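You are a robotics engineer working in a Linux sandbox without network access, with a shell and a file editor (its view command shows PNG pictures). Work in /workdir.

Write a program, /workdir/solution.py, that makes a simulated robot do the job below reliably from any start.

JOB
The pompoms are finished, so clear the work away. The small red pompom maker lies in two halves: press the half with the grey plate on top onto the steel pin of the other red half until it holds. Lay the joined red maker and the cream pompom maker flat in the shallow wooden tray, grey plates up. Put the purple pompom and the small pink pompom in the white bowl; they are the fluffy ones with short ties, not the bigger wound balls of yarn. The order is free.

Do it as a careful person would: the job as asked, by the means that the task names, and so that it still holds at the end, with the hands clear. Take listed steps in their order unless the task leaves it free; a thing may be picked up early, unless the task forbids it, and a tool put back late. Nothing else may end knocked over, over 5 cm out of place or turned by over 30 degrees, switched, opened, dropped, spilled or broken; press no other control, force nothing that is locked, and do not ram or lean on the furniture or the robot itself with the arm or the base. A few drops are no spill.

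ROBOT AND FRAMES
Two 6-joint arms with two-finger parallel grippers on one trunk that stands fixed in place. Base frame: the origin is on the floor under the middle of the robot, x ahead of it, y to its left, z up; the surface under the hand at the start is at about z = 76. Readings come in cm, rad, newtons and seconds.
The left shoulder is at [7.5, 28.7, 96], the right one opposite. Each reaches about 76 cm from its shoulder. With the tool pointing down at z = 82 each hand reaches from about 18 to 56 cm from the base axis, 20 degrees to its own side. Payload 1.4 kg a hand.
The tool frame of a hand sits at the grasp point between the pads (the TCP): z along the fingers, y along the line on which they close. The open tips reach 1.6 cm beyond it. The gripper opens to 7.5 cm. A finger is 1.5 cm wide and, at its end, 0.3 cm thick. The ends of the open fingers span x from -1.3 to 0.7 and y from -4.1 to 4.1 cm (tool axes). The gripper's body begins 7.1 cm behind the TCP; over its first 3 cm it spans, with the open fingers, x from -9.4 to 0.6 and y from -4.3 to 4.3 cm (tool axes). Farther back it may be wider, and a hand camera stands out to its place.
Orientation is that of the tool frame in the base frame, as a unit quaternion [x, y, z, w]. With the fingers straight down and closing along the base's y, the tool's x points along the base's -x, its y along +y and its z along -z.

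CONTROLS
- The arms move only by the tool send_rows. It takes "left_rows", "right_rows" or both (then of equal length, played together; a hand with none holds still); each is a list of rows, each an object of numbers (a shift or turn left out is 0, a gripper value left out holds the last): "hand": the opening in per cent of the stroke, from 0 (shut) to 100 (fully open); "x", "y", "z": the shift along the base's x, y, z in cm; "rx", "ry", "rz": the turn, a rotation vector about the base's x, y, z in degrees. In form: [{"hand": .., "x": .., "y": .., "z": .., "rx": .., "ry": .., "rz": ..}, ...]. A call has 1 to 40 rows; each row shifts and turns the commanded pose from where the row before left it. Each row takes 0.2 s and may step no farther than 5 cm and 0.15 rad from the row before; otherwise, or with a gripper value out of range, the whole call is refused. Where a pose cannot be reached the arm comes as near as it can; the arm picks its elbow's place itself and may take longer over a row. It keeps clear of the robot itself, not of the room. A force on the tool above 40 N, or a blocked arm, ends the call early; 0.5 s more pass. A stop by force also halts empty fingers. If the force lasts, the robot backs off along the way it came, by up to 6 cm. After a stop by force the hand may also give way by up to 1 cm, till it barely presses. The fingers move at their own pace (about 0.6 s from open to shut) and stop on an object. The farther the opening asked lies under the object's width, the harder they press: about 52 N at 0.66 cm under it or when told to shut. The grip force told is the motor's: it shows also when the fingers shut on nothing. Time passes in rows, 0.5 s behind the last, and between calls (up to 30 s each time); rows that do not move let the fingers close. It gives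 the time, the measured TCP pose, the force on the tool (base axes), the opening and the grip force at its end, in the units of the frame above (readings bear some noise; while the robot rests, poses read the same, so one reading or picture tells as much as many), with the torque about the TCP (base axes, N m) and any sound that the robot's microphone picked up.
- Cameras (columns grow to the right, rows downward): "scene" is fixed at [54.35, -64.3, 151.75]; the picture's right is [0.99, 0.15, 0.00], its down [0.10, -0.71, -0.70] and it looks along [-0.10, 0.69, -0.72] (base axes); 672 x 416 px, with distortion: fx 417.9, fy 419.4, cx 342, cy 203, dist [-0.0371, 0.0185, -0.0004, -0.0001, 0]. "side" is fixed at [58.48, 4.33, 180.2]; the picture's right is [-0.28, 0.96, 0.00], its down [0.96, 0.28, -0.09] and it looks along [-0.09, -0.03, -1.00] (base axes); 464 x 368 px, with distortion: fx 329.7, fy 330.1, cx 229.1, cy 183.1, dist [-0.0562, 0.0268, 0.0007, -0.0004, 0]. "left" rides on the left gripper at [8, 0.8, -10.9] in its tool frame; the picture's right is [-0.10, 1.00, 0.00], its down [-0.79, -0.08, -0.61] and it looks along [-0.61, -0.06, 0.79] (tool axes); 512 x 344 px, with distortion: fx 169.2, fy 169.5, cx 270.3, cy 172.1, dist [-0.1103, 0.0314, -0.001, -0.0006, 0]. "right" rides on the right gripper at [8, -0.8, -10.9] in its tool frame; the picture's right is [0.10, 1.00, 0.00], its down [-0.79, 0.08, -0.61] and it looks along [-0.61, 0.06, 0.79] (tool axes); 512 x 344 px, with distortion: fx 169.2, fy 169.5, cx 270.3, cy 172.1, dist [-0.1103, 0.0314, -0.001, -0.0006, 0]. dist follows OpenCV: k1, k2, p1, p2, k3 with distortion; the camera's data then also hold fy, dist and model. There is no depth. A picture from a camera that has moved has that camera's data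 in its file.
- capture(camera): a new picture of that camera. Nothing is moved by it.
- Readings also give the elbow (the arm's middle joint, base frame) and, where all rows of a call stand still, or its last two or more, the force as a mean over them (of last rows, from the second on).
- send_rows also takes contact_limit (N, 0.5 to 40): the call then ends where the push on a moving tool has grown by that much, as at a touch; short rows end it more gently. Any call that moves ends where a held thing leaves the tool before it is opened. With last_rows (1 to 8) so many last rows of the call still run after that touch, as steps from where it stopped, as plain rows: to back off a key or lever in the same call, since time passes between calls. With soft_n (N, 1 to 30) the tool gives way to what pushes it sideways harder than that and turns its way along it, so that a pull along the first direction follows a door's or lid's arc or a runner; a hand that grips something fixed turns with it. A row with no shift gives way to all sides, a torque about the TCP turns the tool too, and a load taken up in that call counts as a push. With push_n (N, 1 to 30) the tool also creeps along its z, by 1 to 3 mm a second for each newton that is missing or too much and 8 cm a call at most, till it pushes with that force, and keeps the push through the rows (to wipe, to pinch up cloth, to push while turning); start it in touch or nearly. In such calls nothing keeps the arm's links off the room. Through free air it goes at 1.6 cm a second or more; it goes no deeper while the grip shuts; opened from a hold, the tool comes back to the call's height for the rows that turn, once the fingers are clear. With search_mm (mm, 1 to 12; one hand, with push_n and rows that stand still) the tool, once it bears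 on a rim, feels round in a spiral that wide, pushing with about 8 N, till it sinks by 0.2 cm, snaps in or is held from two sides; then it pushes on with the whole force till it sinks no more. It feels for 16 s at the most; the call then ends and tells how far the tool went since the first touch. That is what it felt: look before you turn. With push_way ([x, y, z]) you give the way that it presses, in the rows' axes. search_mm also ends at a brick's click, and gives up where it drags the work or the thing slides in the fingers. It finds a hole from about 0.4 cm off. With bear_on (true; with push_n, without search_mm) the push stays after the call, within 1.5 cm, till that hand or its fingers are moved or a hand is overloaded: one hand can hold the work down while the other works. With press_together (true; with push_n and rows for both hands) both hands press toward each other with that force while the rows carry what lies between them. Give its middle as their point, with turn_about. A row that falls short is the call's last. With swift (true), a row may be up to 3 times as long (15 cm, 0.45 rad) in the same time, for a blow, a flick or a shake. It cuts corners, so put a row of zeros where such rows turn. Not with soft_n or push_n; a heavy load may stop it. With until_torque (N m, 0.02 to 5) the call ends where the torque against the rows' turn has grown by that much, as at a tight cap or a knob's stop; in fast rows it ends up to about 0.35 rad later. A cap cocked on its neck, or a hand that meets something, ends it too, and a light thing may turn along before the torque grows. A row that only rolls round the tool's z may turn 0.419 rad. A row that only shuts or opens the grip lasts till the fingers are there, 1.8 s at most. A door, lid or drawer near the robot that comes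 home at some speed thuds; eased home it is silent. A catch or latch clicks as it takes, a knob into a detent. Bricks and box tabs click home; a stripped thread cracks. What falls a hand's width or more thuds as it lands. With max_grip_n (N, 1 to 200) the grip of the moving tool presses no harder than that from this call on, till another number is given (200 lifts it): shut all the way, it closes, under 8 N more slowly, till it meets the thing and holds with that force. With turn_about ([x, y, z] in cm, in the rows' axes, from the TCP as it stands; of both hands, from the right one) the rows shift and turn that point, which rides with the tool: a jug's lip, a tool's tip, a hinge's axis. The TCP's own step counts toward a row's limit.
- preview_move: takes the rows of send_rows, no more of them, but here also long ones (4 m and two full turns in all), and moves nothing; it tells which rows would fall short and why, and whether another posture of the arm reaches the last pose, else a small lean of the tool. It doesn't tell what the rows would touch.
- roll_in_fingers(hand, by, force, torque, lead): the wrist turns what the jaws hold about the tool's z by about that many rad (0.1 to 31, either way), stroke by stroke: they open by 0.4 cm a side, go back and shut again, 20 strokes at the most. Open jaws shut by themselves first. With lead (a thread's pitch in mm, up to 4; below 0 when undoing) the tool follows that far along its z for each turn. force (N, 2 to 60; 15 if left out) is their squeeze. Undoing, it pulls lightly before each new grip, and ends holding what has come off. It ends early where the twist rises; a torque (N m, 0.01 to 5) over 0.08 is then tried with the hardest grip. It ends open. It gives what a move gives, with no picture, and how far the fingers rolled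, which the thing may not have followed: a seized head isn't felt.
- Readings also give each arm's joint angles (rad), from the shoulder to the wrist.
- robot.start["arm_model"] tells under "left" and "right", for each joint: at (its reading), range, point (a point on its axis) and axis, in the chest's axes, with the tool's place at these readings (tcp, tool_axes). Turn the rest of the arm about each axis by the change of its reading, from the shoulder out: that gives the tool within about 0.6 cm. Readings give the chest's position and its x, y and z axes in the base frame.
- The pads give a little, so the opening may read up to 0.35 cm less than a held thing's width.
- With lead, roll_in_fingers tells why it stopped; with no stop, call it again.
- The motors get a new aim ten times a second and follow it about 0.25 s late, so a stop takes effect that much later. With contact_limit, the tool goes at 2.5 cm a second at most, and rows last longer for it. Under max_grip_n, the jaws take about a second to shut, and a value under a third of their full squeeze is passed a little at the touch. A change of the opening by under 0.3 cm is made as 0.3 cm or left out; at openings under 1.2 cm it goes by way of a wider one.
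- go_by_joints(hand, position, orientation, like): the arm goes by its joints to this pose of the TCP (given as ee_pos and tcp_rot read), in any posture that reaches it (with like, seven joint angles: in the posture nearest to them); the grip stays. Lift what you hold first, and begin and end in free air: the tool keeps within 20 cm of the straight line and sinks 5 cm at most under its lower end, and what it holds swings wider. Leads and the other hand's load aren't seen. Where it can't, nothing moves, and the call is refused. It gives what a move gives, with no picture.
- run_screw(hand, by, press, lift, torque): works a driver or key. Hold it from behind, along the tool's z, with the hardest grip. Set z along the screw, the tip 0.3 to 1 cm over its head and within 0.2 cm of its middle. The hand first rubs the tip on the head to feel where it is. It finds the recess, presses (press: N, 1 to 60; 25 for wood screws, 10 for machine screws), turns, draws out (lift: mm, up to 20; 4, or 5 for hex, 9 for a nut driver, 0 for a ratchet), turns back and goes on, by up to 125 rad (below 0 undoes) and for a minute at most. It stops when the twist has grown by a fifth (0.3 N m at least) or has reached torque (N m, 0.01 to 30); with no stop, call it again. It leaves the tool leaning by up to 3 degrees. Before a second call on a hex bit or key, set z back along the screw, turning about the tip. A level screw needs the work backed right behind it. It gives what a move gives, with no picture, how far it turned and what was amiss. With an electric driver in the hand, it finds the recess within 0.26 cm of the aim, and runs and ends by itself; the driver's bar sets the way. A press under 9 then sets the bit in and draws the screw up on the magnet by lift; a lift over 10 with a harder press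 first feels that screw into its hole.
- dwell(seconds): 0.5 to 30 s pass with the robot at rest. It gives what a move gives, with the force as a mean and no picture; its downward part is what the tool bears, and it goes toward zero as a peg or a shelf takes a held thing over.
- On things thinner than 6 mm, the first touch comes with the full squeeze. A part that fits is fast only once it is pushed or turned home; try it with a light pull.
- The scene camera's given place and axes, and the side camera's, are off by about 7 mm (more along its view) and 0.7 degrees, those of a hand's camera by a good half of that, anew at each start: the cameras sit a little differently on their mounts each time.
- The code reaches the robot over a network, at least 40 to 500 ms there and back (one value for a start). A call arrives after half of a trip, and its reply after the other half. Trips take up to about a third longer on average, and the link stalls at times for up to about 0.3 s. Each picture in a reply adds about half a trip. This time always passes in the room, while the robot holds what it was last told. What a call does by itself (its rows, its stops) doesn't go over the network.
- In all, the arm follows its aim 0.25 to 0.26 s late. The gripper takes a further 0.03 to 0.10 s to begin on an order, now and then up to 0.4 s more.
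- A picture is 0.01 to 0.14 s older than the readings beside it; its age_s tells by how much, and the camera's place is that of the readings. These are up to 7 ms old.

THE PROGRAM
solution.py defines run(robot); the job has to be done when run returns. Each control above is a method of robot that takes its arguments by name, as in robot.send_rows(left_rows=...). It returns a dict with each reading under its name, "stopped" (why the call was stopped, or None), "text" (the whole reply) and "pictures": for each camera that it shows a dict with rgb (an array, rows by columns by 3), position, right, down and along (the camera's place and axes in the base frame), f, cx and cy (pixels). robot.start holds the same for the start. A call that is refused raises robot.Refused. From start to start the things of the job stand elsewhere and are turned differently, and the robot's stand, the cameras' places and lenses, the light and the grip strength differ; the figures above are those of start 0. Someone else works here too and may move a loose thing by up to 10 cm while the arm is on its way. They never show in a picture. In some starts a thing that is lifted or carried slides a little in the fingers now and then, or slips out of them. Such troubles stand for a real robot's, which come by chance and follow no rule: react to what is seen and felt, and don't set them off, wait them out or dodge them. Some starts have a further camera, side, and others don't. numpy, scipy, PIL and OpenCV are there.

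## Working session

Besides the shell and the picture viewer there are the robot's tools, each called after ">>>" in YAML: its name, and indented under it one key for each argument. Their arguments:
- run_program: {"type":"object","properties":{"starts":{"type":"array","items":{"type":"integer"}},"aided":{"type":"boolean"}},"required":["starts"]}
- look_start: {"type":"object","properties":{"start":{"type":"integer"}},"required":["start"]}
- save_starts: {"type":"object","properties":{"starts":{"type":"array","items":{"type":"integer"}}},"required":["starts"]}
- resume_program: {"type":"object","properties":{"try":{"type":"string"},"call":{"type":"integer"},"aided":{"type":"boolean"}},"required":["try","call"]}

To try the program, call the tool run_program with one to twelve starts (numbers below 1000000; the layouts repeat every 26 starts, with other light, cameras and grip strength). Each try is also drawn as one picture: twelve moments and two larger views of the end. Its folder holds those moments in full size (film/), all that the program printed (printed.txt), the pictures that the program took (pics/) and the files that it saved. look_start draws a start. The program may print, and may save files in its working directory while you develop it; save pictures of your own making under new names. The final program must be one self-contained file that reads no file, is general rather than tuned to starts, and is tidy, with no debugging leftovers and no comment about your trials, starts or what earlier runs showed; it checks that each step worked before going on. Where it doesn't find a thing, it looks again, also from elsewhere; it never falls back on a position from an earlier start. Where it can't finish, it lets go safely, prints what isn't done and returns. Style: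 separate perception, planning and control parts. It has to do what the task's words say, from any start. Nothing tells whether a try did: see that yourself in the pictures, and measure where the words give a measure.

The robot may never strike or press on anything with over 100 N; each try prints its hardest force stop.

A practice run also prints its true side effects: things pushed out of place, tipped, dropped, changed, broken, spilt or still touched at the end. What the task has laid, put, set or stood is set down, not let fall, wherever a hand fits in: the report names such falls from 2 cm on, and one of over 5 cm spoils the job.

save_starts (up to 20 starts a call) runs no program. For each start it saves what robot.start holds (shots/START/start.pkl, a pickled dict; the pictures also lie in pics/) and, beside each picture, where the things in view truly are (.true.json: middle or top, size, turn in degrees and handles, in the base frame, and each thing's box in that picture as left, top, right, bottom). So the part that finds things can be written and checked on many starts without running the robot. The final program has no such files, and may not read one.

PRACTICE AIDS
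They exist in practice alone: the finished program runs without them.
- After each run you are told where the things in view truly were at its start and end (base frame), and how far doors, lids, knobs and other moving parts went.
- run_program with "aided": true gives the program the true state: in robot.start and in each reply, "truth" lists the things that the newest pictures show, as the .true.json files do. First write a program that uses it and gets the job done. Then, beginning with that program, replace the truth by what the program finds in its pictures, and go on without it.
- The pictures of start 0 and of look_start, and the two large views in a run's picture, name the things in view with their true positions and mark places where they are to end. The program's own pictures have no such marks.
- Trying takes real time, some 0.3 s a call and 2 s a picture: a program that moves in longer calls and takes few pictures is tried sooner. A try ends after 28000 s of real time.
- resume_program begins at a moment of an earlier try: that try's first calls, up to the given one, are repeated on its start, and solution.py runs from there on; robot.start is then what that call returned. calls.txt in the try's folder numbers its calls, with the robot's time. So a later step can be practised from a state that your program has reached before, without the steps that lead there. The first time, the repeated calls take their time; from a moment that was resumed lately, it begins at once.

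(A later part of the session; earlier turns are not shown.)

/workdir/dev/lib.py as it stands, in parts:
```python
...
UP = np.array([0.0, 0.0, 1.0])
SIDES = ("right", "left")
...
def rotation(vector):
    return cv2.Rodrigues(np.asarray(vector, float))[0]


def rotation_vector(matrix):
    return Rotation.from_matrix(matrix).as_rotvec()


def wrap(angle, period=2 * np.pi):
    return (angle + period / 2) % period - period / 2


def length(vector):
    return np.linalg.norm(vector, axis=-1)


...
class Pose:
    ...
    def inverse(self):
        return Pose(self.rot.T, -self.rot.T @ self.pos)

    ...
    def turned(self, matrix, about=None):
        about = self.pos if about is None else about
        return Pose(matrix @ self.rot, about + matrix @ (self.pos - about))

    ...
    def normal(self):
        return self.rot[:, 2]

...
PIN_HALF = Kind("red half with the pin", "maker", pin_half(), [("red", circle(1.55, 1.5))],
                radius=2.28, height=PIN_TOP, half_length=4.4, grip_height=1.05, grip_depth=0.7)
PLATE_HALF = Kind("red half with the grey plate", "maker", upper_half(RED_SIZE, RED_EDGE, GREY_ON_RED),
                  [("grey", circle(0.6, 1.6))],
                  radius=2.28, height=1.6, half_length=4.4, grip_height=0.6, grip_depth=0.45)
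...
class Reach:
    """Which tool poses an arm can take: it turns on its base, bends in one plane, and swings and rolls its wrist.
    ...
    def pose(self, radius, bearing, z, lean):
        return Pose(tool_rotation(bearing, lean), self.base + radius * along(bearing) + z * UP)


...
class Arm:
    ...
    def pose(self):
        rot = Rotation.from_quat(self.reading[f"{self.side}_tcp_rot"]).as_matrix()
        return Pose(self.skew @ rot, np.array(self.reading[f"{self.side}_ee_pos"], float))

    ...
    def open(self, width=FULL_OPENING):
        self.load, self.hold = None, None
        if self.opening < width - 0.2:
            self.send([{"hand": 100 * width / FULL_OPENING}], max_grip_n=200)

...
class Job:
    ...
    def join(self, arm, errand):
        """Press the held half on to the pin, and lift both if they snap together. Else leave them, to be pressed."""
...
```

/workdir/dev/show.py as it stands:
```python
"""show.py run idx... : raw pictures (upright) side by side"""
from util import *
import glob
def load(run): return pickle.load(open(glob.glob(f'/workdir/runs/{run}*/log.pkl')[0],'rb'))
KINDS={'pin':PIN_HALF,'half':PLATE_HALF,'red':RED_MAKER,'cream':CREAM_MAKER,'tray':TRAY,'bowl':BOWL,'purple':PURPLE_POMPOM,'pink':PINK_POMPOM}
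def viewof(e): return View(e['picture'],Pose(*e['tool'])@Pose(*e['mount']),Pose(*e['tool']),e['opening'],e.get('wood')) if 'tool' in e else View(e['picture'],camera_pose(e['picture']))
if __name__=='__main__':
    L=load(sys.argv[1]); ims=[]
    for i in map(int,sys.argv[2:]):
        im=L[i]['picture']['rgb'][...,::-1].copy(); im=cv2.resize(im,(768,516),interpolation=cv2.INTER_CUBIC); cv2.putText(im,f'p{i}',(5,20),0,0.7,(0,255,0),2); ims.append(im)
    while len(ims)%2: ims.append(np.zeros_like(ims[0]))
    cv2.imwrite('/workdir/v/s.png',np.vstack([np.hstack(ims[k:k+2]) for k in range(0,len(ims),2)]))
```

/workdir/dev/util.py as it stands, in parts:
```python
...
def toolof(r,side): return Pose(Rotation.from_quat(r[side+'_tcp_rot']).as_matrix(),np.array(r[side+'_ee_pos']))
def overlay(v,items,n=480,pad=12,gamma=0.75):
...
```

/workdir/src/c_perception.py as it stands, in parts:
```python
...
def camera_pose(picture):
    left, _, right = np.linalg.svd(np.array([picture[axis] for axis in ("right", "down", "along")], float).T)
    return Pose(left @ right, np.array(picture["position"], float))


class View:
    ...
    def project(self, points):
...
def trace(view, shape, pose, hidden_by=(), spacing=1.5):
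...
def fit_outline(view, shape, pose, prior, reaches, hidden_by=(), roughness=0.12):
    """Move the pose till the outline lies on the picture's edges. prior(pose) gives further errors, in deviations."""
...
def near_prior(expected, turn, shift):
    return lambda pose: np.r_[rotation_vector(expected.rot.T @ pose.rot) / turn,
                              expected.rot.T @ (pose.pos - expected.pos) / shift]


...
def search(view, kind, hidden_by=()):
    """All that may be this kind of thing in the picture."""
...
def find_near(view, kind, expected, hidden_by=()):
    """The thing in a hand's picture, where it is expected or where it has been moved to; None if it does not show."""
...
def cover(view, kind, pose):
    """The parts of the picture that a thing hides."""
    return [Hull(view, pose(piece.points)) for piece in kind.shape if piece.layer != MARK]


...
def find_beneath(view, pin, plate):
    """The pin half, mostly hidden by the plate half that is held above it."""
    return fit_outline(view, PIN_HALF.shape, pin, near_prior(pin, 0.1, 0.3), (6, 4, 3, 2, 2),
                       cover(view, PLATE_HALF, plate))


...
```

```bash
cd /workdir/dev; cat t32.py; cat t33.py; cat t34.py | head -60; cat util.py
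```

```text
"""bias of the join measurement in the tool frame"""
import glob,re,numpy as np,sys,pickle
np.set_printoptions(precision=2,suppress=True,linewidth=200)
allv=[]
for run in sorted(sum([glob.glob('/workdir/runs/'+p) for p in sys.argv[1:]],[])):
    try: L=pickle.load(open(run+'/log.pkl','rb'))
    except: continue
    rows=[]
    for l in open(run+'/trace.txt'):
        m=re.search(r'p(\d+) beneath (\S+) rel \[(.*?)\].*true \[(.*)\]',l)
        if not m or float(m[2])<0.7: continue
        e=np.array(m[3].split(),float)-np.array(m[4].split(),float); R=L[int(m[1])]['tool'][0]
        f=np.cross(R[:,1],[0,0,1.]); rows.append([e@f,e@R[:,1],e[2],np.degrees(np.arccos(-R[2,2]))])
    if rows: r=np.array(rows); print(run[14:],len(r),r.mean(0),r.std(0)[:3],L[int(2)]['camera']); allv.append(r.mean(0))
print(np.mean(allv,0),np.std(allv,0))
"""variants of the join measurement against the truth"""
from show import *
import glob,re
def cases(pats):
    for run in sorted(sum([glob.glob('/workdir/runs/'+p) for p in pats],[])):
        try: L=pickle.load(open(run+'/log.pkl','rb'))
        except: continue
        n=0
        for l in open(run+'/trace.txt'):
            m=re.search(r'p(\d+) beneath (\S+) rel \[(.*?)\].*true \[(.*)\]',l)
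            if not m or float(m[2])<0.7: continue
            e=L[int(m[1])]
            if -e['tool'][0][2,2]<np.cos(0.2): continue
            n+=1
            if n<=4: yield run[14:],int(m[1]),e,np.array(m[4].split(),float)
C=list(cases(['011*','013*','017*','018*']))
pickle.dump(C,open('/tmp/join_cases.pkl','wb')); print(len(C))
for run,i,e,true in C:
    v=viewof(e); plate0=v.tool@Pose(*e['hold']).inverse(); pin0=Pose(*e['world']['pin']); R=v.tool.rot; B=np.array([np.cross(R[:,1],UP),R[:,1],UP])
    pl=fit_outline(v,PLATE_HALF.shape,plate0,near_prior(plate0,0.08,0.4),(4,3,2,2,2))
    pin=find_beneath(v,pin0,pl.pose)
    pf=fit_outline(v,PIN_HALF.shape,pin.pose,near_prior(pin.pose,0.1,1.0),(3,2,2,2),cover(v,PLATE_HALF,pl.pose))
    t=lambda p:np.degrees(B[:2]@p.normal).round(1)
    print(f'{run:12s} p{i:<3d} old',(B@(plate0.pos-pin.pose.pos-true)),'refit',(B@(pl.pose.pos-pin.pose.pos-true)),'free',(B@(pl.pose.pos-pf.pose.pos-true)),'tilts',t(pl.pose),t(pin.pose),t(pf.pose),'%.2f %.2f'%(pl.score,pin.score))
"""join measurement in the pin half's own frame, for several priors"""
from show import *
C=[c for c in pickle.load(open('/tmp/join_cases.pkl','rb')) if c[0]!='017_start13']
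res=defaultdict(list)
for run,i,e,true in C:
    v=viewof(e); plate0=v.tool@Pose(*e['hold']).inverse(); pin0=Pose(*e['world']['pin']); R=v.tool.rot; B=np.array([np.cross(R[:,1],UP),R[:,1],UP])
    pl=fit_outline(v,PLATE_HALF.shape,plate0,near_prior(plate0,0.08,0.4),(4,3,2,2,2)).pose
    pin0=Pose.flat(*pin0.pos,pin0.yaw)
    for pn,plate in (('old',plate0),('refit',pl)):
      for tilt,shift in ((0.015,0.3),(0.03,0.3),(0.05,0.3),(0.1,0.3),(0.05,0.6),(0.03,0.6)):
        pin=fit_outline(v,PIN_HALF.shape,pin0,near_prior(pin0,tilt,shift),(6,4,3,2,2),cover(v,PLATE_HALF,plate)).pose
        res[pn,tilt,shift].append(B@(uprighting(pin.normal)@(plate.pos-pin.pos)-true))
for k,r in res.items(): r=np.array(r); print(k,'mean',r.mean(0),'sd',r.std(0),'max',np.abs(r-r.mean(0)).max(0))
import sys,pickle; sys.path.insert(0,'/workdir/dev'); sys.path.insert(0,'/workdir')
from lib import *; from mont import mont
cv2.setNumThreads(1); np.set_printoptions(precision=2,suppress=True,linewidth=170)
def toolof(r,side): return Pose(Rotation.from_quat(r[side+'_tcp_rot']).as_matrix(),np.array(r[side+'_ee_pos']))
def overlay(v,items,n=480,pad=12,gamma=0.75):
    uv=np.vstack([trace(v,pieces,pose).pixels for pieces,pose,_ in items]); c=(uv.min(0)+uv.max(0))/2; Z=n/(np.ptp(uv,axis=0).max()+pad)
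    A=np.array([[Z,0,n/2-Z*c[0]],[0,Z,n/2-Z*c[1]]]); im=cv2.warpAffine(v.rgb[...,::-1].copy(),A,(n,n),flags=cv2.INTER_CUBIC)
    im=(255*(im/255.)**gamma).astype(np.uint8)
    for k,(pieces,pose,hid) in enumerate(items):
        o=trace(v,pieces,pose,hid)
        for a in o.pixels: cv2.circle(im,tuple(np.round(A@np.r_[a,1]).astype(int)),1,[(0,255,0),(255,255,0),(0,255,255)][k%3],-1)
    return im
```

```bash
cd /workdir/dev; cat > t36.py <<'EOF'
"""overlay of join pictures: t36.py run idx..."""
from show import *
L=load(sys.argv[1]); ims=[]
for i in map(int,sys.argv[2:]):
    e=L[i]; v=viewof(e); plate=v.tool@Pose(*e['hold']).inverse(); pin0=Pose(*e['world']['pin'])
    m=find_beneath(v,pin0,plate)
    pl=fit_outline(v,PLATE_HALF.shape,plate,near_prior(plate,0.08,0.4),(4,3,2,2,2)); pl0=fit_outline(v,PLATE_HALF.shape,plate,None,())
    R=v.tool.rot; B=np.array([np.cross(R[:,1],UP),R[:,1],UP])
    print(i,'score',round(m.score,2),'pin',m.pose.pos,'tilt',np.degrees(m.pose.normal[:2]),'plate refit %.2f/%.2f'%(pl.score,pl0.score),B@(pl.pose.pos-plate.pos),np.degrees(B[:2]@pl.pose.normal),np.degrees(B[:2]@plate.normal), 'true pin',e['truth']['pin'].get('centre'), 'half',e['truth']['half'].get('centre'))
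    im=overlay(v,[(PLATE_HALF.shape,plate,()),(PIN_HALF.shape,m.pose,cover(v,PLATE_HALF,plate))],n=520); cv2.putText(im,f'p{i}',(5,20),0,0.7,(0,255,0),2); ims.append(im)
while len(ims)%3: ims.append(np.zeros_like(ims[0]))
cv2.imwrite('/workdir/v/s.png',np.vstack([np.hstack(ims[k:k+3]) for k in range(0,len(ims),3)]))
EOF
python3 t36.py 020_start37 6 8 9 12 15 17; python3 t32.py '020*' '019*'
```

```text
6 score 0.86 pin [37.75 -9.37 76.32] tilt [ 3.89 -0.22] plate refit 0.82/0.82 [ 0.01 -0.   -0.01] [-0.41  1.19] [-0.07  0.87] true pin [38.3, -10.1, 76.8] half [38.0, -9.9, 79.8]
8 score 0.86 pin [38.05 -9.61 76.43] tilt [0.32 0.79] plate refit 0.82/0.82 [ 0.02  0.01 -0.01] [-0.78  0.62] [-0.42  0.87] true pin [38.3, -10.1, 76.8] half [38.5, -10.2, 80.1]
9 score 0.86 pin [38.02 -9.55 76.39] tilt [-0.44 -1.86] plate refit 0.82/0.83 [ 0.02  0.01 -0.02] [0.79 0.98] [1.24 0.87] true pin [38.4, -10.2, 76.8] half [38.4, -10.6, 80.0]
12 score 0.88 pin [38.23 -9.79 76.48] tilt [ 0.49 -0.35] plate refit 0.82/0.82 [ 0.02  0.01 -0.01] [-0.27  0.9 ] [0.05 0.87] true pin [38.4, -10.2, 76.8] half [38.7, -10.3, 80.2]
15 score 0.89 pin [38.29 -9.44 76.56] tilt [ 0.83 -2.39] plate refit 0.83/0.83 [ 0.02  0.03 -0.01] [-0.29  0.23] [0.2  0.87] true pin [38.4, -10.2, 76.8] half [38.7, -10.3, 80.3]
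17 score 0.82 pin [38.55 -9.96 76.53] tilt [-0.04 -0.55] plate refit 0.83/0.83 [-0.01  0.01  0.01] [-0.41  0.66] [-0.26  0.87] true pin [38.4, -10.2, 76.8] half [38.8, -10.4, 80.6]
019_start21 5 [ 0.14  0.03 -0.55  1.95] [0.05 0.06 0.06] right
019_start24 2 [ 0.05  0.04 -0.53  1.16] [0.05 0.   0.07] right
020_start26 3 [-0.01 -0.03 -0.32  0.45] [0.03 0.04 0.02] left
020_start28 1 [ 0.04 -0.01 -0.36  0.58] [0. 0. 0.] right
020_start29 3 [ 0.06  0.01 -0.52  0.4 ] [0.03 0.03 0.03] right
020_start30 5 [ 0.01 -0.01 -0.36  1.5 ] [0.07 0.05 0.04] right
020_start32 2 [ 0.06  0.02 -0.42  1.51] [0.   0.01 0.  ] right
020_start34 1 [-0.01 -0.07 -0.51  0.9 ] [0. 0. 0.] right
020_start35 2 [-0.03  0.03 -0.34  0.6 ] [0.02 0.02 0.01] left
020_start36 3 [ 0.03  0.08 -0.38  0.46] [0.04 0.04 0.03] right
020_start37 11 [ 0.06  0.33 -0.53  1.26] [0.05 0.12 0.09] right
[ 0.04  0.04 -0.44  0.98] [0.04 0.1  0.09 0.5 ]
```

View /workdir/v/s.png

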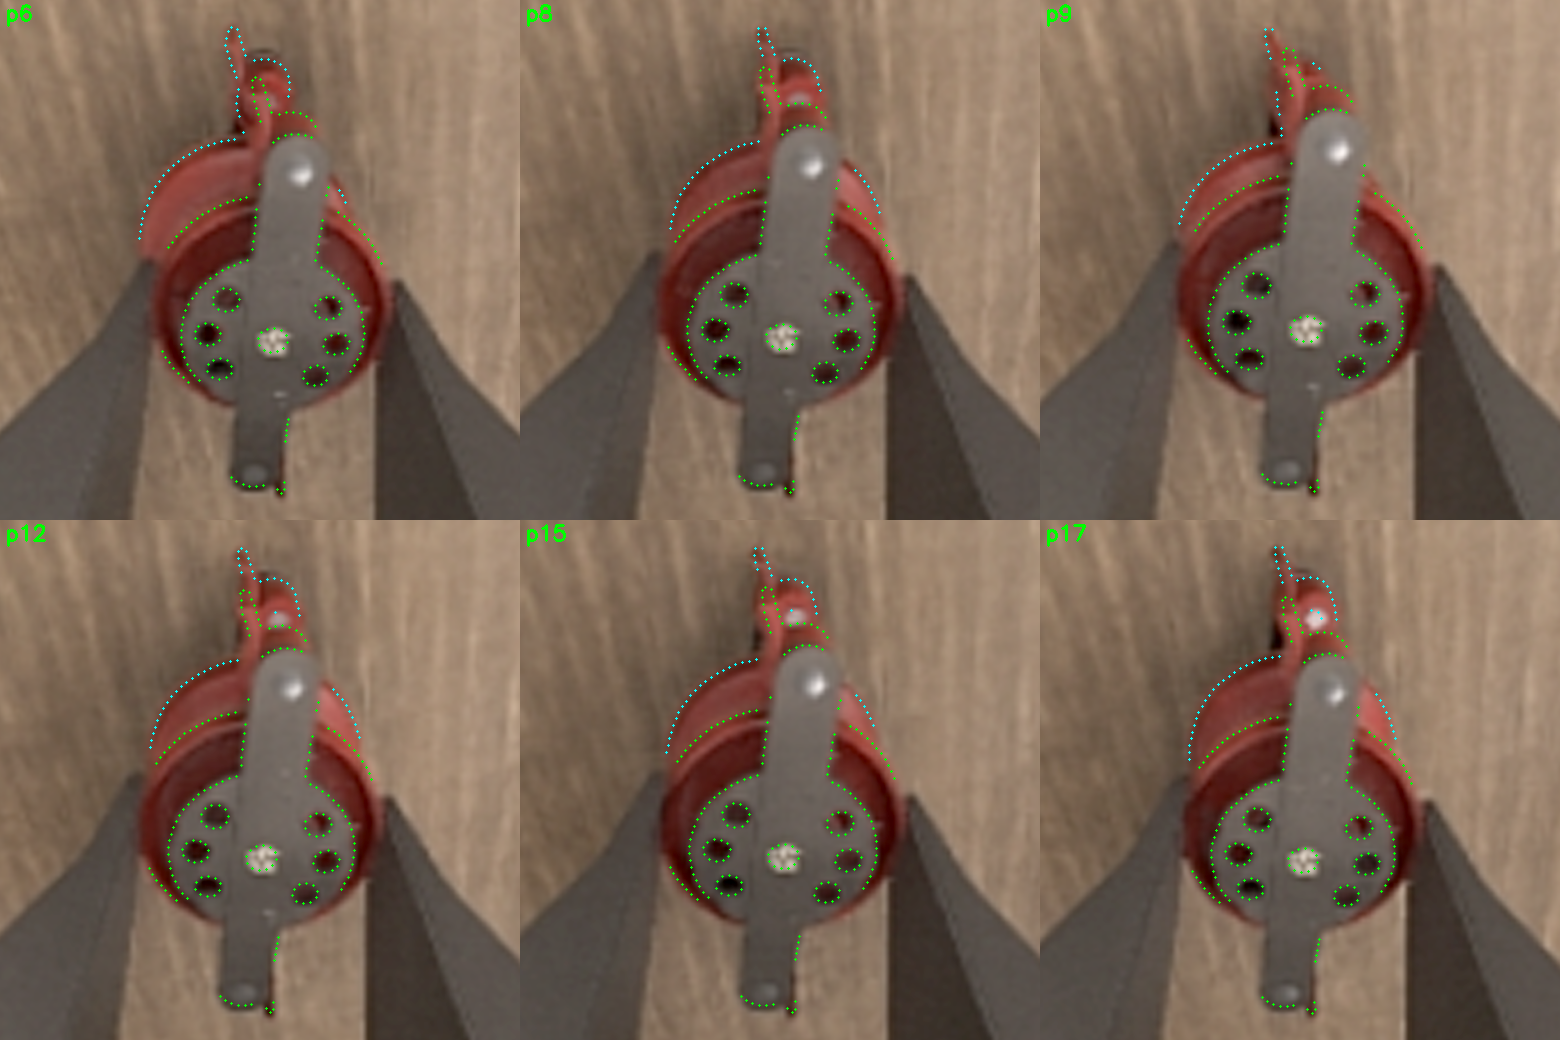

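```bash
cd /workdir/dev; python3 - <<'EOF'
from show import *
L=load('020_start37')
for i in (4,5,6,8,12,17): print(i,L[i]['truth'].get('half'))
print(L[6]['truth']['pin'])
EOF
cat ../src/a_geometry.py | sed -n 1,95p
```

```text
4 {'name': 'pompom maker half', 'centre': [45.6, -17.1, 79.0], 'size': [7.6, 3.3, 1.6], 'yaw': -90.0, 'tilt': 3, 'foot_top_z': [78.1, 79.9]}
5 {'name': 'pompom maker half', 'centre': [41.0, -7.4, 81.4], 'size': [7.6, 3.3, 1.6], 'yaw': 72.0, 'tilt': 3, 'foot_top_z': [80.3, 82.5]}
6 {'name': 'pompom maker half', 'centre': [38.0, -9.9, 79.8], 'size': [7.6, 3.3, 1.6], 'yaw': 74.0, 'tilt': 5, 'foot_top_z': [78.6, 81.0]}
8 {'name': 'pompom maker half', 'centre': [38.5, -10.2, 80.1], 'size': [7.6, 3.3, 1.6], 'yaw': 75.0, 'tilt': 6, 'foot_top_z': [78.9, 81.3]}
12 {'name': 'pompom maker half', 'centre': [38.7, -10.3, 80.2], 'size': [7.6, 3.3, 1.6], 'yaw': 75.0, 'tilt': 7, 'foot_top_z': [79.0, 81.5]}
17 {'name': 'pompom maker half', 'centre': [38.8, -10.4, 80.6], 'size': [7.6, 3.3, 1.6], 'yaw': 74.0, 'tilt': 11, 'foot_top_z': [79.2, 82.0]}
{'name': 'pompom maker', 'centre': [38.3, -10.1, 76.8], 'size': [7.6, 3.3, 1.6], 'yaw': 74.0, 'tilt': 0, 'foot_top_z': [76.0, 77.6]}
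"""Clear the pompom work away: join the red maker, lay both makers in the tray, put both pompoms in the bowl.

The parts are geometry, shapes, perception, planning, control and the job itself. Lengths are in cm, angles in rad.
"""
import itertools
from collections import Counter, defaultdict
from contextlib import suppress
from dataclasses import dataclass
from functools import partial

import cv2
import numpy as np
from scipy.spatial.transform import Rotation

TABLE_Z = 76.0
UP = np.array([0.0, 0.0, 1.0])
SIDES = ("right", "left")


# ======================================================================================================== geometry

def rotation(vector):
    return cv2.Rodrigues(np.asarray(vector, float))[0]


def rotation_vector(matrix):
    return Rotation.from_matrix(matrix).as_rotvec()


def wrap(angle, period=2 * np.pi):
    return (angle + period / 2) % period - period / 2


def length(vector):
    return np.linalg.norm(vector, axis=-1)


def heading(vector):
    return np.arctan2(vector[..., 1], vector[..., 0])


def along(angle):
    return np.array([np.cos(angle), np.sin(angle), 0.0])


def uprighting(normal):
    """The least rotation that turns the normal straight up."""
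    axis = np.cross(normal, UP)
    return rotation(axis * np.arctan2(length(axis), normal[2]) / (length(axis) + 1e-12))


@dataclass(frozen=True)
class Pose:
    rot: np.ndarray
    pos: np.ndarray

    @staticmethod
    def flat(x, y, z, yaw=0.0):
        return Pose(rotation(yaw * UP), np.array([x, y, z], float))

    def __call__(self, points):
        return np.asarray(points, float) @ self.rot.T + self.pos

    def __matmul__(self, other):
        return Pose(self.rot @ other.rot, self(other.pos))

    def inverse(self):
        return Pose(self.rot.T, -self.rot.T @ self.pos)

    def shifted(self, step):
        return Pose(self.rot, self.pos + step)

    def turned(self, matrix, about=None):
        about = self.pos if about is None else about
        return Pose(matrix @ self.rot, about + matrix @ (self.pos - about))

    @property
    def normal(self):
        return self.rot[:, 2]

    @property
    def yaw(self):
        return heading(self.rot[:, 0])

    @property
    def tilt(self):
        return np.arccos(np.clip(self.rot[2, 2], -1, 1))


def apart(one, other):
    return length((one.pos - other.pos)[:2])
```

```bash
cd /workdir/dev; cat > t37.py <<'EOF'
"""true tilt of the held half at each look"""
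import glob,re,numpy as np,sys,pickle
for run in sorted(sum([glob.glob('/workdir/runs/'+p) for p in sys.argv[1:]],[])):
    try: L=pickle.load(open(run+'/log.pkl','rb'))
    except: continue
    ben={int(m[1]) for l in open(run+'/trace.txt') if (m:=re.search(r'p(\d+) beneath',l))}
    out=[]
    for i,e in enumerate(L):
        h=e['truth'].get('half')
        if e.get('load')=='half' and h and 'tilt' in h:
            n=(e['tool'][0]@e['hold'][0].T)[:,2]
            out.append(f"{'b' if i in ben else ''}{h['tilt']}({np.ptp(h['foot_top_z'])-1.6:.1f}|{np.degrees(np.arccos(min(n[2],1))):.0f})")
    if out and ben: print(run[14:],' '.join(out[:12]))
EOF
python3 t37.py '017*' '018*' '019*' '020*'
```

```text
017_start10 1(0.2|1) 1(0.2|1) b1(0.3|0) b2(0.4|1) b2(0.3|1) 4(0.5|2) 2(0.2|1) b1(0.2|0) b1(0.2|0) b1(0.2|0) 3(0.4|2) 1(0.1|0)
017_start13 1(0.2|1) 3(0.4|1) b3(0.4|0) 3(0.5|5) 3(0.3|1) b3(0.5|0) b3(0.4|0) 4(0.6|2) 6(0.8|1) b7(0.9|1) b7(0.9|0) 0(0.1|3)
017_start17 1(0.1|1) 4(0.4|1) b6(0.8|0) b6(0.8|0) b5(0.8|0) 3(0.2|1)
017_start18 2(0.2|2) 2(0.3|1) b4(0.5|0) b3(0.5|0) b3(0.5|0) 2(0.2|1)
017_start19 1(0.2|1) 2(0.2|0) b4(0.6|0) b4(0.6|0) 2(0.2|2)
017_start20 1(0.1|1) 3(0.3|1) b7(1.1|0) b3(0.5|0) b3(0.4|1) b3(0.5|1) b3(0.5|1) 1(0.2|1)
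018_start10 1(0.1|1) 1(0.1|0) b0(0.1|0) b2(0.3|1) b1(0.2|0) 3(0.4|1) 1(0.2|1) b2(0.3|0) b2(0.3|0) 3(0.5|2) 1(0.1|0) b2(0.2|0)
018_start13 2(0.2|2) 4(0.6|1) b3(0.4|0) b3(0.4|0) 1(0.1|1)
018_start21 1(0.1|1) 6(0.8|0) b7(1.1|1) b6(1.0|0) 7(1.0|1) 5(0.8|1) b8(1.1|0) b7(1.0|0) b6(0.9|1) 1(0.1|2) 3(0.2|0) b1(0.3|0)
018_start22 1(0.1|1) 5(0.8|1) b6(0.9|0) b6(0.9|1) 3(0.3|1)
018_start23 1(0.1|1) 5(0.6|0) b5(0.8|0) 1(0.2|0)
018_start24 2(0.2|2) 3(0.5|0) b2(0.3|0) b2(0.2|0) b2(0.3|0) 1(0.2|2)
018_start25 2(0.4|2) 1(0.2|0) 2(0.2|0) 2(0.1|1) 1(0.2|0) b5(0.7|0) b4(0.6|0) 2(0.1|1)
019_start21 3(0.4|2) 2(0.3|1) b4(0.6|0) b5(0.7|0) b5(0.7|1) b5(0.8|0) b4(0.6|0)
019_start24 3(0.3|2) 3(0.6|0) b3(0.5|0) b3(0.3|0)
020_start26 1(0.1|1) 6(0.8|1) b3(0.4|0) b3(0.5|0) b4(0.6|0)
020_start27 1(0.2|1) 3(0.5|0) b5(0.8|0)
020_start28 1(0.2|1) 4(0.5|0) b3(0.4|0)
020_start29 2(0.2|2) 3(0.5|0) b5(0.8|0) b4(0.6|0) b2(0.3|0)
020_start30 2(0.3|2) 3(0.5|1) b4(0.7|0) b4(0.6|0) b4(0.7|0) b3(0.5|0) b4(0.6|0)
020_start31 2(0.2|2) 5(0.7|1) b6(0.9|0) b5(0.7|0) b4(0.7|0)
020_start32 1(0.2|1) 4(0.6|1) b4(0.6|0) b4(0.6|0)
020_start33 1(0.1|1) 6(0.9|0) b6(0.9|0) b5(0.7|0) b6(0.9|0)
020_start34 2(0.1|2) 5(0.7|0) b5(0.8|0)
020_start35 1(0.1|1) 3(0.5|1) b5(0.7|1) b2(0.3|1)
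020_start36 1(0.1|1) 4(0.6|1) b2(0.4|0) b3(0.5|0) b4(0.5|0)
020_start37 3(0.2|2) 3(0.6|0) b5(0.8|0) b6(0.8|0) b6(0.8|0) b6(0.6|1) b7(1.0|0) b7(0.9|1) b7(0.9|0) b8(0.8|2) b8(0.7|0) b8(0.5|0)
```

```bash
cd /workdir/dev; cat > t38.py <<'EOF'
"""hover pictures of the pin half, with the plate half held"""
from show import *
import glob,re
C=[]
for run in sorted(sum([glob.glob('/workdir/runs/'+p) for p in ['017*','018*','019*','020*']],[])):
    try: L=pickle.load(open(run+'/log.pkl','rb'))
    except: continue
    for l in open(run+'/trace.txt'):
        m=re.search(r'p(\d+) see pin (0\S+)',l)
        if m and L[int(m[1])].get('load')=='half' and 'half' in L[int(m[1])]['truth'] and 'pin' in L[int(m[1])]['truth']:
            C.append((run[14:],int(m[1]),L[int(m[1])])); break
pickle.dump(C,open('/tmp/hover_cases.pkl','wb'))
for run,i,e in C:
    v=viewof(e); plate=v.tool@Pose(*e['hold']).inverse(); R=v.tool.rot; B=np.array([np.cross(R[:,1],UP),R[:,1],UP]); hid=cover(v,PLATE_HALF,plate)
    s=find_near(v,PIN_HALF,Pose(*e['world']['pin']),hid); n=s.turn.T@UP
    h=e['truth']['half']; true=np.array(h['centre'])-e['truth']['pin']['centre']
    est=s.turn@(plate(0.8*UP)-v.tool.pos)+v.tool.pos-s.pose(0.8*UP)
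    print(f'{run:12s} p{i} lean {np.degrees(np.arccos(-R[2,2])):3.0f} pin n',np.degrees(B[:2]@n).round(1),'plate n',np.degrees(B[:2]@plate.normal).round(1),'rel',np.degrees(B[:2]@(plate.normal-n)).round(1),'true',h['tilt'],round(np.ptp(h['foot_top_z'])-1.6,1),'pos err',B@(est-true),'true',B@true)
EOF
python3 t38.py
```

```text
017_start10  p5 lean  19 pin n [-0.2 -1.5] plate n [ 1.2 -0. ] rel [1.4 1.5] true 1 0.2 pos err [-0.23  0.01 -0.11] true [ 2.47 -1.61  5.6 ]
017_start13  p6 lean  15 pin n [0. 4.] plate n [-0.4  0.5] rel [-0.4 -3.5] true 3 0.4 pos err [-0.12 -0.29 -0.18] true [1.68 0.9  4.9 ]
017_start17  p6 lean   1 pin n [-2.1  0.7] plate n [-0.7 -0. ] rel [ 1.4 -0.7] true 4 0.4 pos err [-0.14 -0.55 -0.43] true [ 3.69 -0.78  5.2 ]
017_start18  p5 lean   0 pin n [-1.8  1.1] plate n [-0.8  0.2] rel [ 1.  -0.8] true 2 0.3 pos err [ 0.08  0.09 -0.38] true [ 3.92 -0.52  5.5 ]
017_start19  p6 lean   0 pin n [-1.4  0.9] plate n [-0.  -0.1] rel [ 1.4 -1. ] true 2 0.2 pos err [-0.02 -0.18 -0.42] true [ 4.34 -0.77  4.7 ]
017_start20  p6 lean   9 pin n [-0.7 -0.3] plate n [-0.4 -0.3] rel [0.3 0. ] true 3 0.3 pos err [-0.08 -0.28 -0.45] true [ 1.6  -0.79  5.2 ]
018_start10  p5 lean  18 pin n [-1.2 -0.7] plate n [ 0.4 -0.1] rel [1.6 0.5] true 1 0.1 pos err [-0.18 -0.04 -0.24] true [ 2.31 -1.88  5.5 ]
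018_start13  p6 lean   1 pin n [ 0.5 -2.9] plate n [ 0.3 -0.2] rel [-0.3  2.7] true 4 0.6 pos err [-0.05 -0.32 -0.43] true [ 3.83 -1.33  4.5 ]
018_start21  p5 lean   0 pin n [0.1 1.4] plate n [0.2 0.1] rel [ 0.2 -1.4] true 6 0.8 pos err [ 0.04 -0.46 -0.54] true [ 3.48 -0.86  5.5 ]
018_start22  p5 lean   1 pin n [-0.5  1.8] plate n [-0.2 -0.5] rel [ 0.3 -2.3] true 5 0.8 pos err [ 0.12 -0.36 -0.56] true [ 3.46 -0.77  5.4 ]
018_start23  p5 lean   1 pin n [ 0.1 -2.9] plate n [-0.3 -1. ] rel [-0.4  1.9] true 5 0.6 pos err [ 0.05  0.23 -0.41] true [3.01 0.04 5.4 ]
018_start24  p5 lean   0 pin n [ 0.9 -1.7] plate n [ 0.3 -0.4] rel [-0.7  1.3] true 3 0.5 pos err [-0.01  0.01 -0.52] true [ 2.89 -0.35  4.7 ]
018_start25  p17 lean   1 pin n [ 0.2 -0.9] plate n [0.1 0.7] rel [-0.1  1.6] true 1 0.2 pos err [ 0.04  0.12 -0.42] true [3.83 0.01 5.1 ]
019_start21  p13 lean   2 pin n [-2.1  0.6] plate n [-0.8 -0.9] rel [ 1.3 -1.6] true 2 0.3 pos err [-0.08 -0.49 -0.48] true [ 4.26 -0.67  6.2 ]
019_start24  p5 lean   1 pin n [ 0.2 -3.1] plate n [-0.1 -1.3] rel [-0.3  1.8] true 3 0.6 pos err [-0.02  0.11 -0.47] true [ 2.96 -0.36  4.7 ]
020_start26  p12 lean   1 pin n [1.4 0. ] plate n [-0.8 -0.1] rel [-2.2 -0.1] true 6 0.8 pos err [-0.02  0.21 -0.28] true [ 3.26 -0.28  5.5 ]
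020_start27  p5 lean   1 pin n [-0.6  1.9] plate n [ 0.4 -0.5] rel [ 1.  -2.4] true 3 0.5 pos err [ 0.05 -0.05 -0.46] true [ 3.35 -0.04  4.8 ]
020_start28  p6 lean   1 pin n [0.7 0. ] plate n [0.2 0.1] rel [-0.4  0.1] true 4 0.5 pos err [-0.04  0.03 -0.36] true [3.33 0.41 4.3 ]
020_start29  p5 lean   1 pin n [-1.8  2.9] plate n [ 0.  -0.1] rel [ 1.8 -3. ] true 3 0.5 pos err [ 0.07 -0.12 -0.46] true [ 4.25 -0.24  5.5 ]
020_start30  p12 lean   2 pin n [-1.2  2.2] plate n [-0.7 -0.3] rel [ 0.6 -2.5] true 3 0.5 pos err [-0.03 -0.28 -0.38] true [ 3.56 -0.65  5.2 ]
020_start31  p5 lean   1 pin n [-0.   2.6] plate n [-0.4 -0.2] rel [-0.4 -2.8] true 5 0.7 pos err [-0.08 -0.36 -0.42] true [ 3.7  -0.66  5.2 ]
020_start32  p5 lean   1 pin n [-0.7  3.2] plate n [-0.3  0.6] rel [ 0.4 -2.6] true 4 0.6 pos err [ 0.18 -0.01 -0.4 ] true [ 3.05 -0.47  5.2 ]
020_start33  p13 lean   1 pin n [0.6 3.1] plate n [-0.3  0.5] rel [-1.  -2.6] true 6 0.9 pos err [-0.01 -0.32 -0.37] true [4.12 0.43 5.3 ]
020_start34  p12 lean   1 pin n [-0.5  1. ] plate n [-0.5  0.2] rel [ 0.1 -0.8] true 5 0.7 pos err [-0.01  0.05 -0.39] true [ 3.86 -0.06  5.1 ]
020_start35  p12 lean   1 pin n [-0.3  3.1] plate n [-0.6 -0. ] rel [-0.3 -3.1] true 3 0.5 pos err [ 0.01 -0.47 -0.36] true [3.68 0.39 5.2 ]
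020_start36  p22 lean   0 pin n [0.9 0.2] plate n [-0.5 -0.1] rel [-1.4 -0.3] true 4 0.6 pos err [-0.04 -0.17 -0.37] true [4.12 0.08 5.8 ]
020_start37  p5 lean   2 pin n [-1.3  0.7] plate n [0.4 0.9] rel [1.7 0.1] true 3 0.6 pos err [ 0.03 -0.22 -0.22] true [ 3.49 -1.47  4.6 ]
```

```bash
cd /workdir/dev; cat > t39.py <<'EOF'
"""truth-assisted tilt of the camera in the join pictures"""
from show import *
import glob,re
from scipy.optimize import minimize
def true_pin(plate,e,t):
    """pin pose in the program's frame, if the world's up is turned by t"""
    h,p=e['truth']['half'],e['truth']['pin']; T=rotation(t)
    rel=np.array(h['centre'])-p['centre']; dyaw=wrap(plate.yaw-np.radians(h['yaw']),np.pi)
    Rz=rotation(dyaw*UP); yaw=np.radians(p['yaw'])+dyaw
    return Pose(T@rotation(yaw*UP),plate(0.8*UP)-T@(Rz@rel+0.8*UP))
def fit(e):
    v=viewof(e); plate0=v.tool@Pose(*e['hold']).inverse()
    plate=fit_outline(v,PLATE_HALF.shape,plate0,near_prior(plate0,0.08,0.4),(4,3,2,2,2)).pose
    hid=cover(v,PLATE_HALF,plate); pin0=Pose(*e['world']['pin'])
    m=fit_outline(v,PIN_HALF.shape,pin0,near_prior(pin0,0.1,1.0),(14,10,6,4,3,2,2) if 0 else (6,4,3,2,2),hid)
    if m.score<0.6: m=find_near(v,PIN_HALF,pin0,hid); m=fit_outline(v,PIN_HALF.shape,m.pose.turned(m.turn.T,v.tool.pos),lambda p:np.zeros(1),(2,),hid)
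    px=v.project(m.pose(1.3*UP))
    def err(t): return length(v.project(true_pin(plate,e,np.r_[t,0])(1.3*UP))-px)**2
    t=minimize(err,[0,0],method='Nelder-Mead',options=dict(xatol=1e-4,fatol=1e-4,initial_simplex=[[0,0],[.03,0],[0,.03]])).x
    return v,plate,m.pose,true_pin(plate,e,np.r_[t,0])
if __name__=='__main__':
  out=[]
  for run in sorted(sum([glob.glob('/workdir/runs/'+p) for p in ['017*','018*','019*','020*']],[])):
    try: L=pickle.load(open(run+'/log.pkl','rb'))
    except: continue
    n=0
    for l in open(run+'/trace.txt'):
        m=re.search(r'p(\d+) beneath (\S+)',l)
        if not m or float(m[2])<0.75: continue
        e=L[int(m[1])]
        if 'pin' not in e['truth'] or 'half' not in e['truth']: continue
        n+=1
        if n>2: break
        v,plate,pin,tp=fit(e); R=v.tool.rot; B=np.array([np.cross(R[:,1],UP),R[:,1],UP]); h=e['truth']['half']
        out.append((run[14:],int(m[1]),e,plate,pin,tp))
        print(f'{run[14:]:12s} p{m[1]:3s} true up',np.degrees(B[:2]@tp.normal).round(1),'fit up',np.degrees(B[:2]@pin.normal).round(1),'plate tilt %.1f'%np.degrees(np.arccos(plate.normal@tp.normal)),h['tilt'],'ring err',B@(pin(1.3*UP)-tp(1.3*UP)))
  pickle.dump(out,open('/tmp/beneath_true.pkl','wb'))
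EOF
python3 t39.py
```

```text
017_start10  p6   true up [-9.3  0.1] fit up [-2.6 -0.5] plate tilt 7.9 1 ring err [-0.27 -0.01  0.26]
017_start10  p7   true up [-7.8 -0.7] fit up [-1.6 -0.5] plate tilt 5.2 2 ring err [-0.25 -0.01  0.23]
017_start13  p10  true up [-3.2  0.5] fit up [-2.   8.7] plate tilt 1.1 3 ring err [ 0.08 -0.   -0.23]
017_start13  p14  true up [-3.  -0.1] fit up [-0.1  7.8] plate tilt 1.8 7 ring err [ 0.07  0.   -0.21]
017_start18  p6   true up [-1.8 -2.3] fit up [ 0.1 -2. ] plate tilt 3.1 4 ring err [-0.23 -0.04  0.45]
017_start18  p7   true up [-1.5 -2.7] fit up [-0.2 -0.7] plate tilt 3.4 3 ring err [-0.16 -0.01  0.29]
017_start19  p7   true up [-5.8 -3.5] fit up [ 1.3 -2.2] plate tilt 7.8 4 ring err [-0.3  -0.03  0.58]
017_start19  p8   true up [-3.  -2.6] fit up [ 1.5 -2. ] plate tilt 4.0 4 ring err [-0.23 -0.01  0.43]
017_start20  p7   true up [-5.3 -2.3] fit up [-1.2 -2. ] plate tilt 2.2 7 ring err [-0.32 -0.01  0.46]
017_start20  p8   true up [-4.1 -2.5] fit up [-0.4 -2.6] plate tilt 4.0 3 ring err [-0.19 -0.01  0.29]
018_start10  p6   true up [-5.6 -0.6] fit up [-0.9 -0.9] plate tilt 5.3 0 ring err [-0.26 -0.01  0.26]
018_start10  p7   true up [-6.7 -0.4] fit up [-1.7 -0.3] plate tilt 5.3 2 ring err [-0.25 -0.01  0.26]
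018_start21  p6   true up [-1.6 -4. ] fit up [ 3.  -3.3] plate tilt 4.5 7 ring err [-0.2  -0.02  0.34]
018_start21  p7   true up [-1.5 -3.5] fit up [ 3.7 -2.4] plate tilt 3.4 6 ring err [-0.13 -0.02  0.21]
018_start22  p6   true up [-3.  -4.2] fit up [ 0.3 -2.2] plate tilt 3.9 6 ring err [-0.4  -0.01  0.7 ]
018_start22  p7   true up [-1.4 -4. ] fit up [ 1.9 -1. ] plate tilt 3.3 6 ring err [-0.33 -0.02  0.55]
018_start23  p6   true up [-1.4  1. ] fit up [-0.1  0. ] plate tilt 1.7 5 ring err [-0.12 -0.    0.22]
018_start24  p6   true up [-6.3 -1.1] fit up [ 1.5 -0.8] plate tilt 6.5 2 ring err [-0.32 -0.02  0.53]
018_start24  p7   true up [-5.6 -1.5] fit up [ 0.2 -0.5] plate tilt 6.1 2 ring err [-0.3  -0.02  0.5 ]
018_start25  p18  true up [-3.6  3.3] fit up [1.8 1.2] plate tilt 4.7 5 ring err [-0.28  0.03  0.41]
018_start25  p19  true up [-2.4  2.9] fit up [3. 1.] plate tilt 3.8 4 ring err [-0.21  0.02  0.32]
019_start21  p14  true up [-4.8 -4. ] fit up [-1.1 -2.5] plate tilt 4.6 4 ring err [-0.37 -0.03  0.57]
019_start21  p15  true up [-3.8 -2.3] fit up [-0.4 -2.6] plate tilt 3.0 5 ring err [-0.34 -0.03  0.52]
019_start24  p6   true up [-4.7 -0.2] fit up [ 0.4 -1.5] plate tilt 5.2 3 ring err [-0.29 -0.01  0.49]
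019_start24  p7   true up [-5.1 -0.8] fit up [-0.3 -2.1] plate tilt 5.1 3 ring err [-0.21 -0.01  0.35]
020_start26  p13  true up [-3.9 -1.3] fit up [ 1.  -1.2] plate tilt 4.2 3 ring err [-0.25 -0.03  0.41]
020_start26  p14  true up [-5.7 -0.1] fit up [-0.7 -0.7] plate tilt 5.7 3 ring err [-0.28 -0.02  0.47]
020_start28  p7   true up [-2.8 -1.2] fit up [ 0.7 -0.7] plate tilt 2.3 3 ring err [-0.23 -0.03  0.38]
020_start29  p6   true up [-3.3 -1.9] fit up [ 1.5 -1.4] plate tilt 3.8 5 ring err [-0.29 -0.02  0.5 ]
020_start29  p8   true up [-5.7 -0.6] fit up [ 0.3 -0.6] plate tilt 6.2 2 ring err [-0.33 -0.04  0.59]
020_start30  p13  true up [-2.6 -3.3] fit up [ 0.6 -0.5] plate tilt 4.2 4 ring err [-0.16 -0.01  0.28]
020_start30  p14  true up [-3.3 -1.5] fit up [-0.2 -1.4] plate tilt 3.1 4 ring err [-0.27 -0.01  0.44]
020_start32  p6   true up [-2.5 -0.4] fit up [ 1.5 -0.5] plate tilt 2.7 4 ring err [-0.22 -0.02  0.41]
020_start32  p7   true up [-3.1  0.1] fit up [ 0.8 -0.2] plate tilt 3.3 4 ring err [-0.29 -0.03  0.53]
020_start34  p13  true up [-5.6 -2.6] fit up [ 0.5 -0.3] plate tilt 6.0 5 ring err [-0.38 -0.03  0.6 ]
020_start35  p13  true up [-3.2 -3.4] fit up [ 1.6 -4. ] plate tilt 5.0 5 ring err [-0.19 -0.01  0.32]
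020_start35  p14  true up [-2.8  0. ] fit up [ 1.1 -0. ] plate tilt 3.4 2 ring err [-0.22 -0.02  0.39]
020_start36  p23  true up [-4.7 -0.8] fit up [-0.6 -1.1] plate tilt 6.1 2 ring err [-0.24 -0.01  0.45]
020_start36  p24  true up [-4.   0.8] fit up [-0.1 -0.7] plate tilt 4.6 3 ring err [-0.21 -0.01  0.38]
020_start37  p6   true up [-3.   3.1] fit up [ 1.4 -1.7] plate tilt 3.2 5 ring err [-0.28 -0.02  0.52]
020_start37  p7   true up [-3.6  3.2] fit up [1.5 0.3] plate tilt 4.2 6 ring err [-0.28 -0.04  0.54]
```

```bash
cd /workdir/dev; cat > t40.py <<'EOF'
"""does the skew seen at the pick-up predict the true tilt at the pin?"""
from show import *
import glob,re
S=pickle.load(open('/workdir/shots/0/start.pkl','rb'))
NOM={s:toolof(S,s).inverse()@camera_pose(S['pictures'][s]) for s in SIDES}
BASE={s:Reach(S,s).base for s in SIDES}
def reading(e): return camera_pose(e['picture'])@NOM[e['camera']].inverse()
def frame(e):
    r=(e['tool'][1]-BASE[e['camera']])*[1,1,0]; d=length(r); r/=d; return np.array([r,np.cross(UP,r),UP]),d
def extent(rot): return np.abs(rot[2])@[7.6,3.3,1.6]-1.6
if __name__=='__main__':
  res=defaultdict(list)
  for run in sorted(sum([glob.glob('/workdir/runs/'+p) for p in ['017*','018*','019*','020*']],[])):
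    try: L=pickle.load(open(run+'/log.pkl','rb'))
    except: continue
    ben=[int(m[1]) for l in open(run+'/trace.txt') if (m:=re.search(r'p(\d+) beneath',l))]
    if not ben: continue
    i=ben[0]
    while L[i-1].get('load')=='half': i-=1
    e0=L[i]; sk=e0['tool'][0]@reading(e0).rot.T; F0,d0=frame(e0); a=F0@rotation_vector(sk); hand=reading(e0).rot.T@rotation_vector(sk)
    line=f'{run[14:]:12s} skew {np.degrees(a).round(1)} d {d0:.0f}'
    for j in [i+1]+[b for b in ben[:2]]:
        e=L[j]; h=e['truth'].get('half')
        if not h or e.get('load')!='half': continue
        F,d=frame(e); R=reading(e).rot; row=[]
        for name,vec in (('arm',F.T@a),('pitch',F.T@(a*[0,1,0])),('hand',R@hand),('none',0*a)):
            rot=rotation(vec)@R@e['hold'][0].T; t=np.degrees(np.arccos(rot[2,2])); res[name].append((t-h['tilt'],extent(rot)-(np.ptp(h['foot_top_z'])-1.6))); row.append(f'{t:.0f}')
        line+=f" | d{d:.0f} true {h['tilt']} pred {'/'.join(row)}"
    print(line)
  for k,r in res.items(): r=np.array(r); print(k,r.mean(0),r.std(0))
EOF
python3 t40.py
```

```text
017_start10  skew [ 3.1 -7.  -0. ] d 36 | d52 true 1 pred 3/1/8/8 | d51 true 1 pred 5/2/7/7 | d51 true 2 pred 5/2/7/5
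017_start13  skew [-1.6  4.4  0.1] d 41 | d39 true 3 pred 1/0/3/4 | d40 true 3 pred 4/4/5/8 | d40 true 3 pred 3/3/4/8
017_start17  skew [-0.5 -0.2  0.1] d 34 | d43 true 4 pred 0/0/0/0 | d40 true 6 pred 2/2/2/2 | d40 true 6 pred 2/2/1/1
017_start18  skew [ 1.3 -0.3 -0.1] d 42 | d45 true 2 pred 1/1/2/0 | d41 true 4 pred 1/2/3/2 | d41 true 3 pred 1/2/3/2
017_start19  skew [2.4 3.2 0.1] d 37 | d38 true 2 pred 2/0/7/3 | d38 true 4 pred 1/2/6/3 | d38 true 4 pred 1/2/6/3
017_start20  skew [2.2 0.3 0.2] d 35 | d51 true 3 pred 3/1/3/1 | d50 true 7 pred 3/1/4/1 | d49 true 3 pred 3/1/3/1
018_start10  skew [ 2.4 -6.7  0. ] d 36 | d52 true 1 pred 3/0/8/7 | d51 true 0 pred 4/1/7/6 | d51 true 2 pred 4/3/6/4
018_start13  skew [-0.7  3.2  0. ] d 41 | d42 true 4 pred 1/1/5/2 | d42 true 3 pred 2/2/8/5 | d42 true 3 pred 1/1/7/4
018_start21  skew [ 1.4 -1.1  0. ] d 37 | d48 true 6 pred 2/1/2/0 | d50 true 7 pred 2/1/4/3 | d50 true 6 pred 2/1/2/2
018_start22  skew [-5.  -2.2  0.1] d 31 | d44 true 5 pred 5/0/5/2 | d41 true 6 pred 7/3/4/2 | d41 true 6 pred 7/2/4/2
018_start23  skew [-3.   0.6  0. ] d 35 | d45 true 5 pred 3/0/4/1 | d42 true 5 pred 1/2/4/2
018_start24  skew [ 3.2 -4.3 -0.2] d 37 | d37 true 3 pred 3/0/8/4 | d37 true 2 pred 5/2/7/3 | d37 true 2 pred 5/2/6/3
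018_start25  skew [-2.2  0.4  0.3] d 46 | d38 true 1 pred 2/0/3/0 | d35 true 5 pred 1/2/3/2 | d35 true 4 pred 1/2/2/2
019_start21  skew [ 0.8 -0.7 -0.1] d 37 | d43 true 2 pred 1/1/1/0 | d39 true 4 pred 2/2/3/2 | d38 true 5 pred 4/3/4/3
019_start24  skew [ 2.9 -4.3 -0.1] d 37 | d37 true 3 pred 3/1/8/4 | d37 true 3 pred 5/3/6/2 | d37 true 3 pred 5/3/6/2
020_start26  skew [-4.   0.4  0.1] d 41 | d43 true 6 pred 4/1/5/1 | d40 true 3 pred 4/2/3/2 | d40 true 3 pred 4/2/3/2
020_start27  skew [-2.9  0.3  0. ] d 40 | d41 true 3 pred 3/1/3/0 | d40 true 5 pred 4/2/4/2
020_start28  skew [-3.3 -2.  -0. ] d 30 | d33 true 4 pred 4/0/4/2 | d32 true 3 pred 4/1/4/2
020_start29  skew [-2.3  1.2 -0. ] d 35 | d44 true 3 pred 2/1/3/2 | d42 true 5 pred 5/3/5/3 | d42 true 4 pred 3/1/4/1
020_start30  skew [ 2.2 -0.   0.2] d 39 | d42 true 3 pred 3/1/3/1 | d38 true 4 pred 2/3/4/3 | d38 true 4 pred 2/2/4/2
020_start31  skew [-3.5  2.9 -0. ] d 37 | d42 true 5 pred 3/0/6/3 | d40 true 6 pred 6/3/6/2 | d40 true 5 pred 3/0/6/3
020_start32  skew [ 5.4 -2.   0. ] d 42 | d44 true 4 pred 6/1/6/1 | d43 true 4 pred 6/3/6/1 | d43 true 4 pred 5/2/5/1
020_start33  skew [-6.  -1.3  0.2] d 36 | d43 true 6 pred 6/0/5/1 | d39 true 6 pred 9/3/3/3 | d39 true 5 pred 5/2/5/3
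020_start34  skew [-2.9 -1.4  0.1] d 40 | d43 true 5 pred 3/0/2/1 | d39 true 5 pred 4/1/2/1
020_start35  skew [-2.6 -2.7 -0.1] d 41 | d43 true 3 pred 3/0/3/2 | d40 true 5 pred 6/3/0/4 | d40 true 2 pred 2/1/4/3
020_start36  skew [-3.4 -4.   0.2] d 37 | d45 true 4 pred 4/0/5/4 | d40 true 2 pred 4/2/6/6 | d40 true 3 pred 3/1/6/5
020_start37  skew [-2.8  3.6  0.1] d 42 | d42 true 3 pred 3/1/7/3 | d38 true 5 pred 2/1/9/4 | d38 true 6 pred 3/4/7/3
arm [-0.57 -0.21] [2.06 0.27]
pitch [-2.28 -0.4 ] [1.69 0.24]
hand [ 0.73 -0.03] [2.86 0.31]
none [-1.18 -0.26] [2.79 0.37]
```

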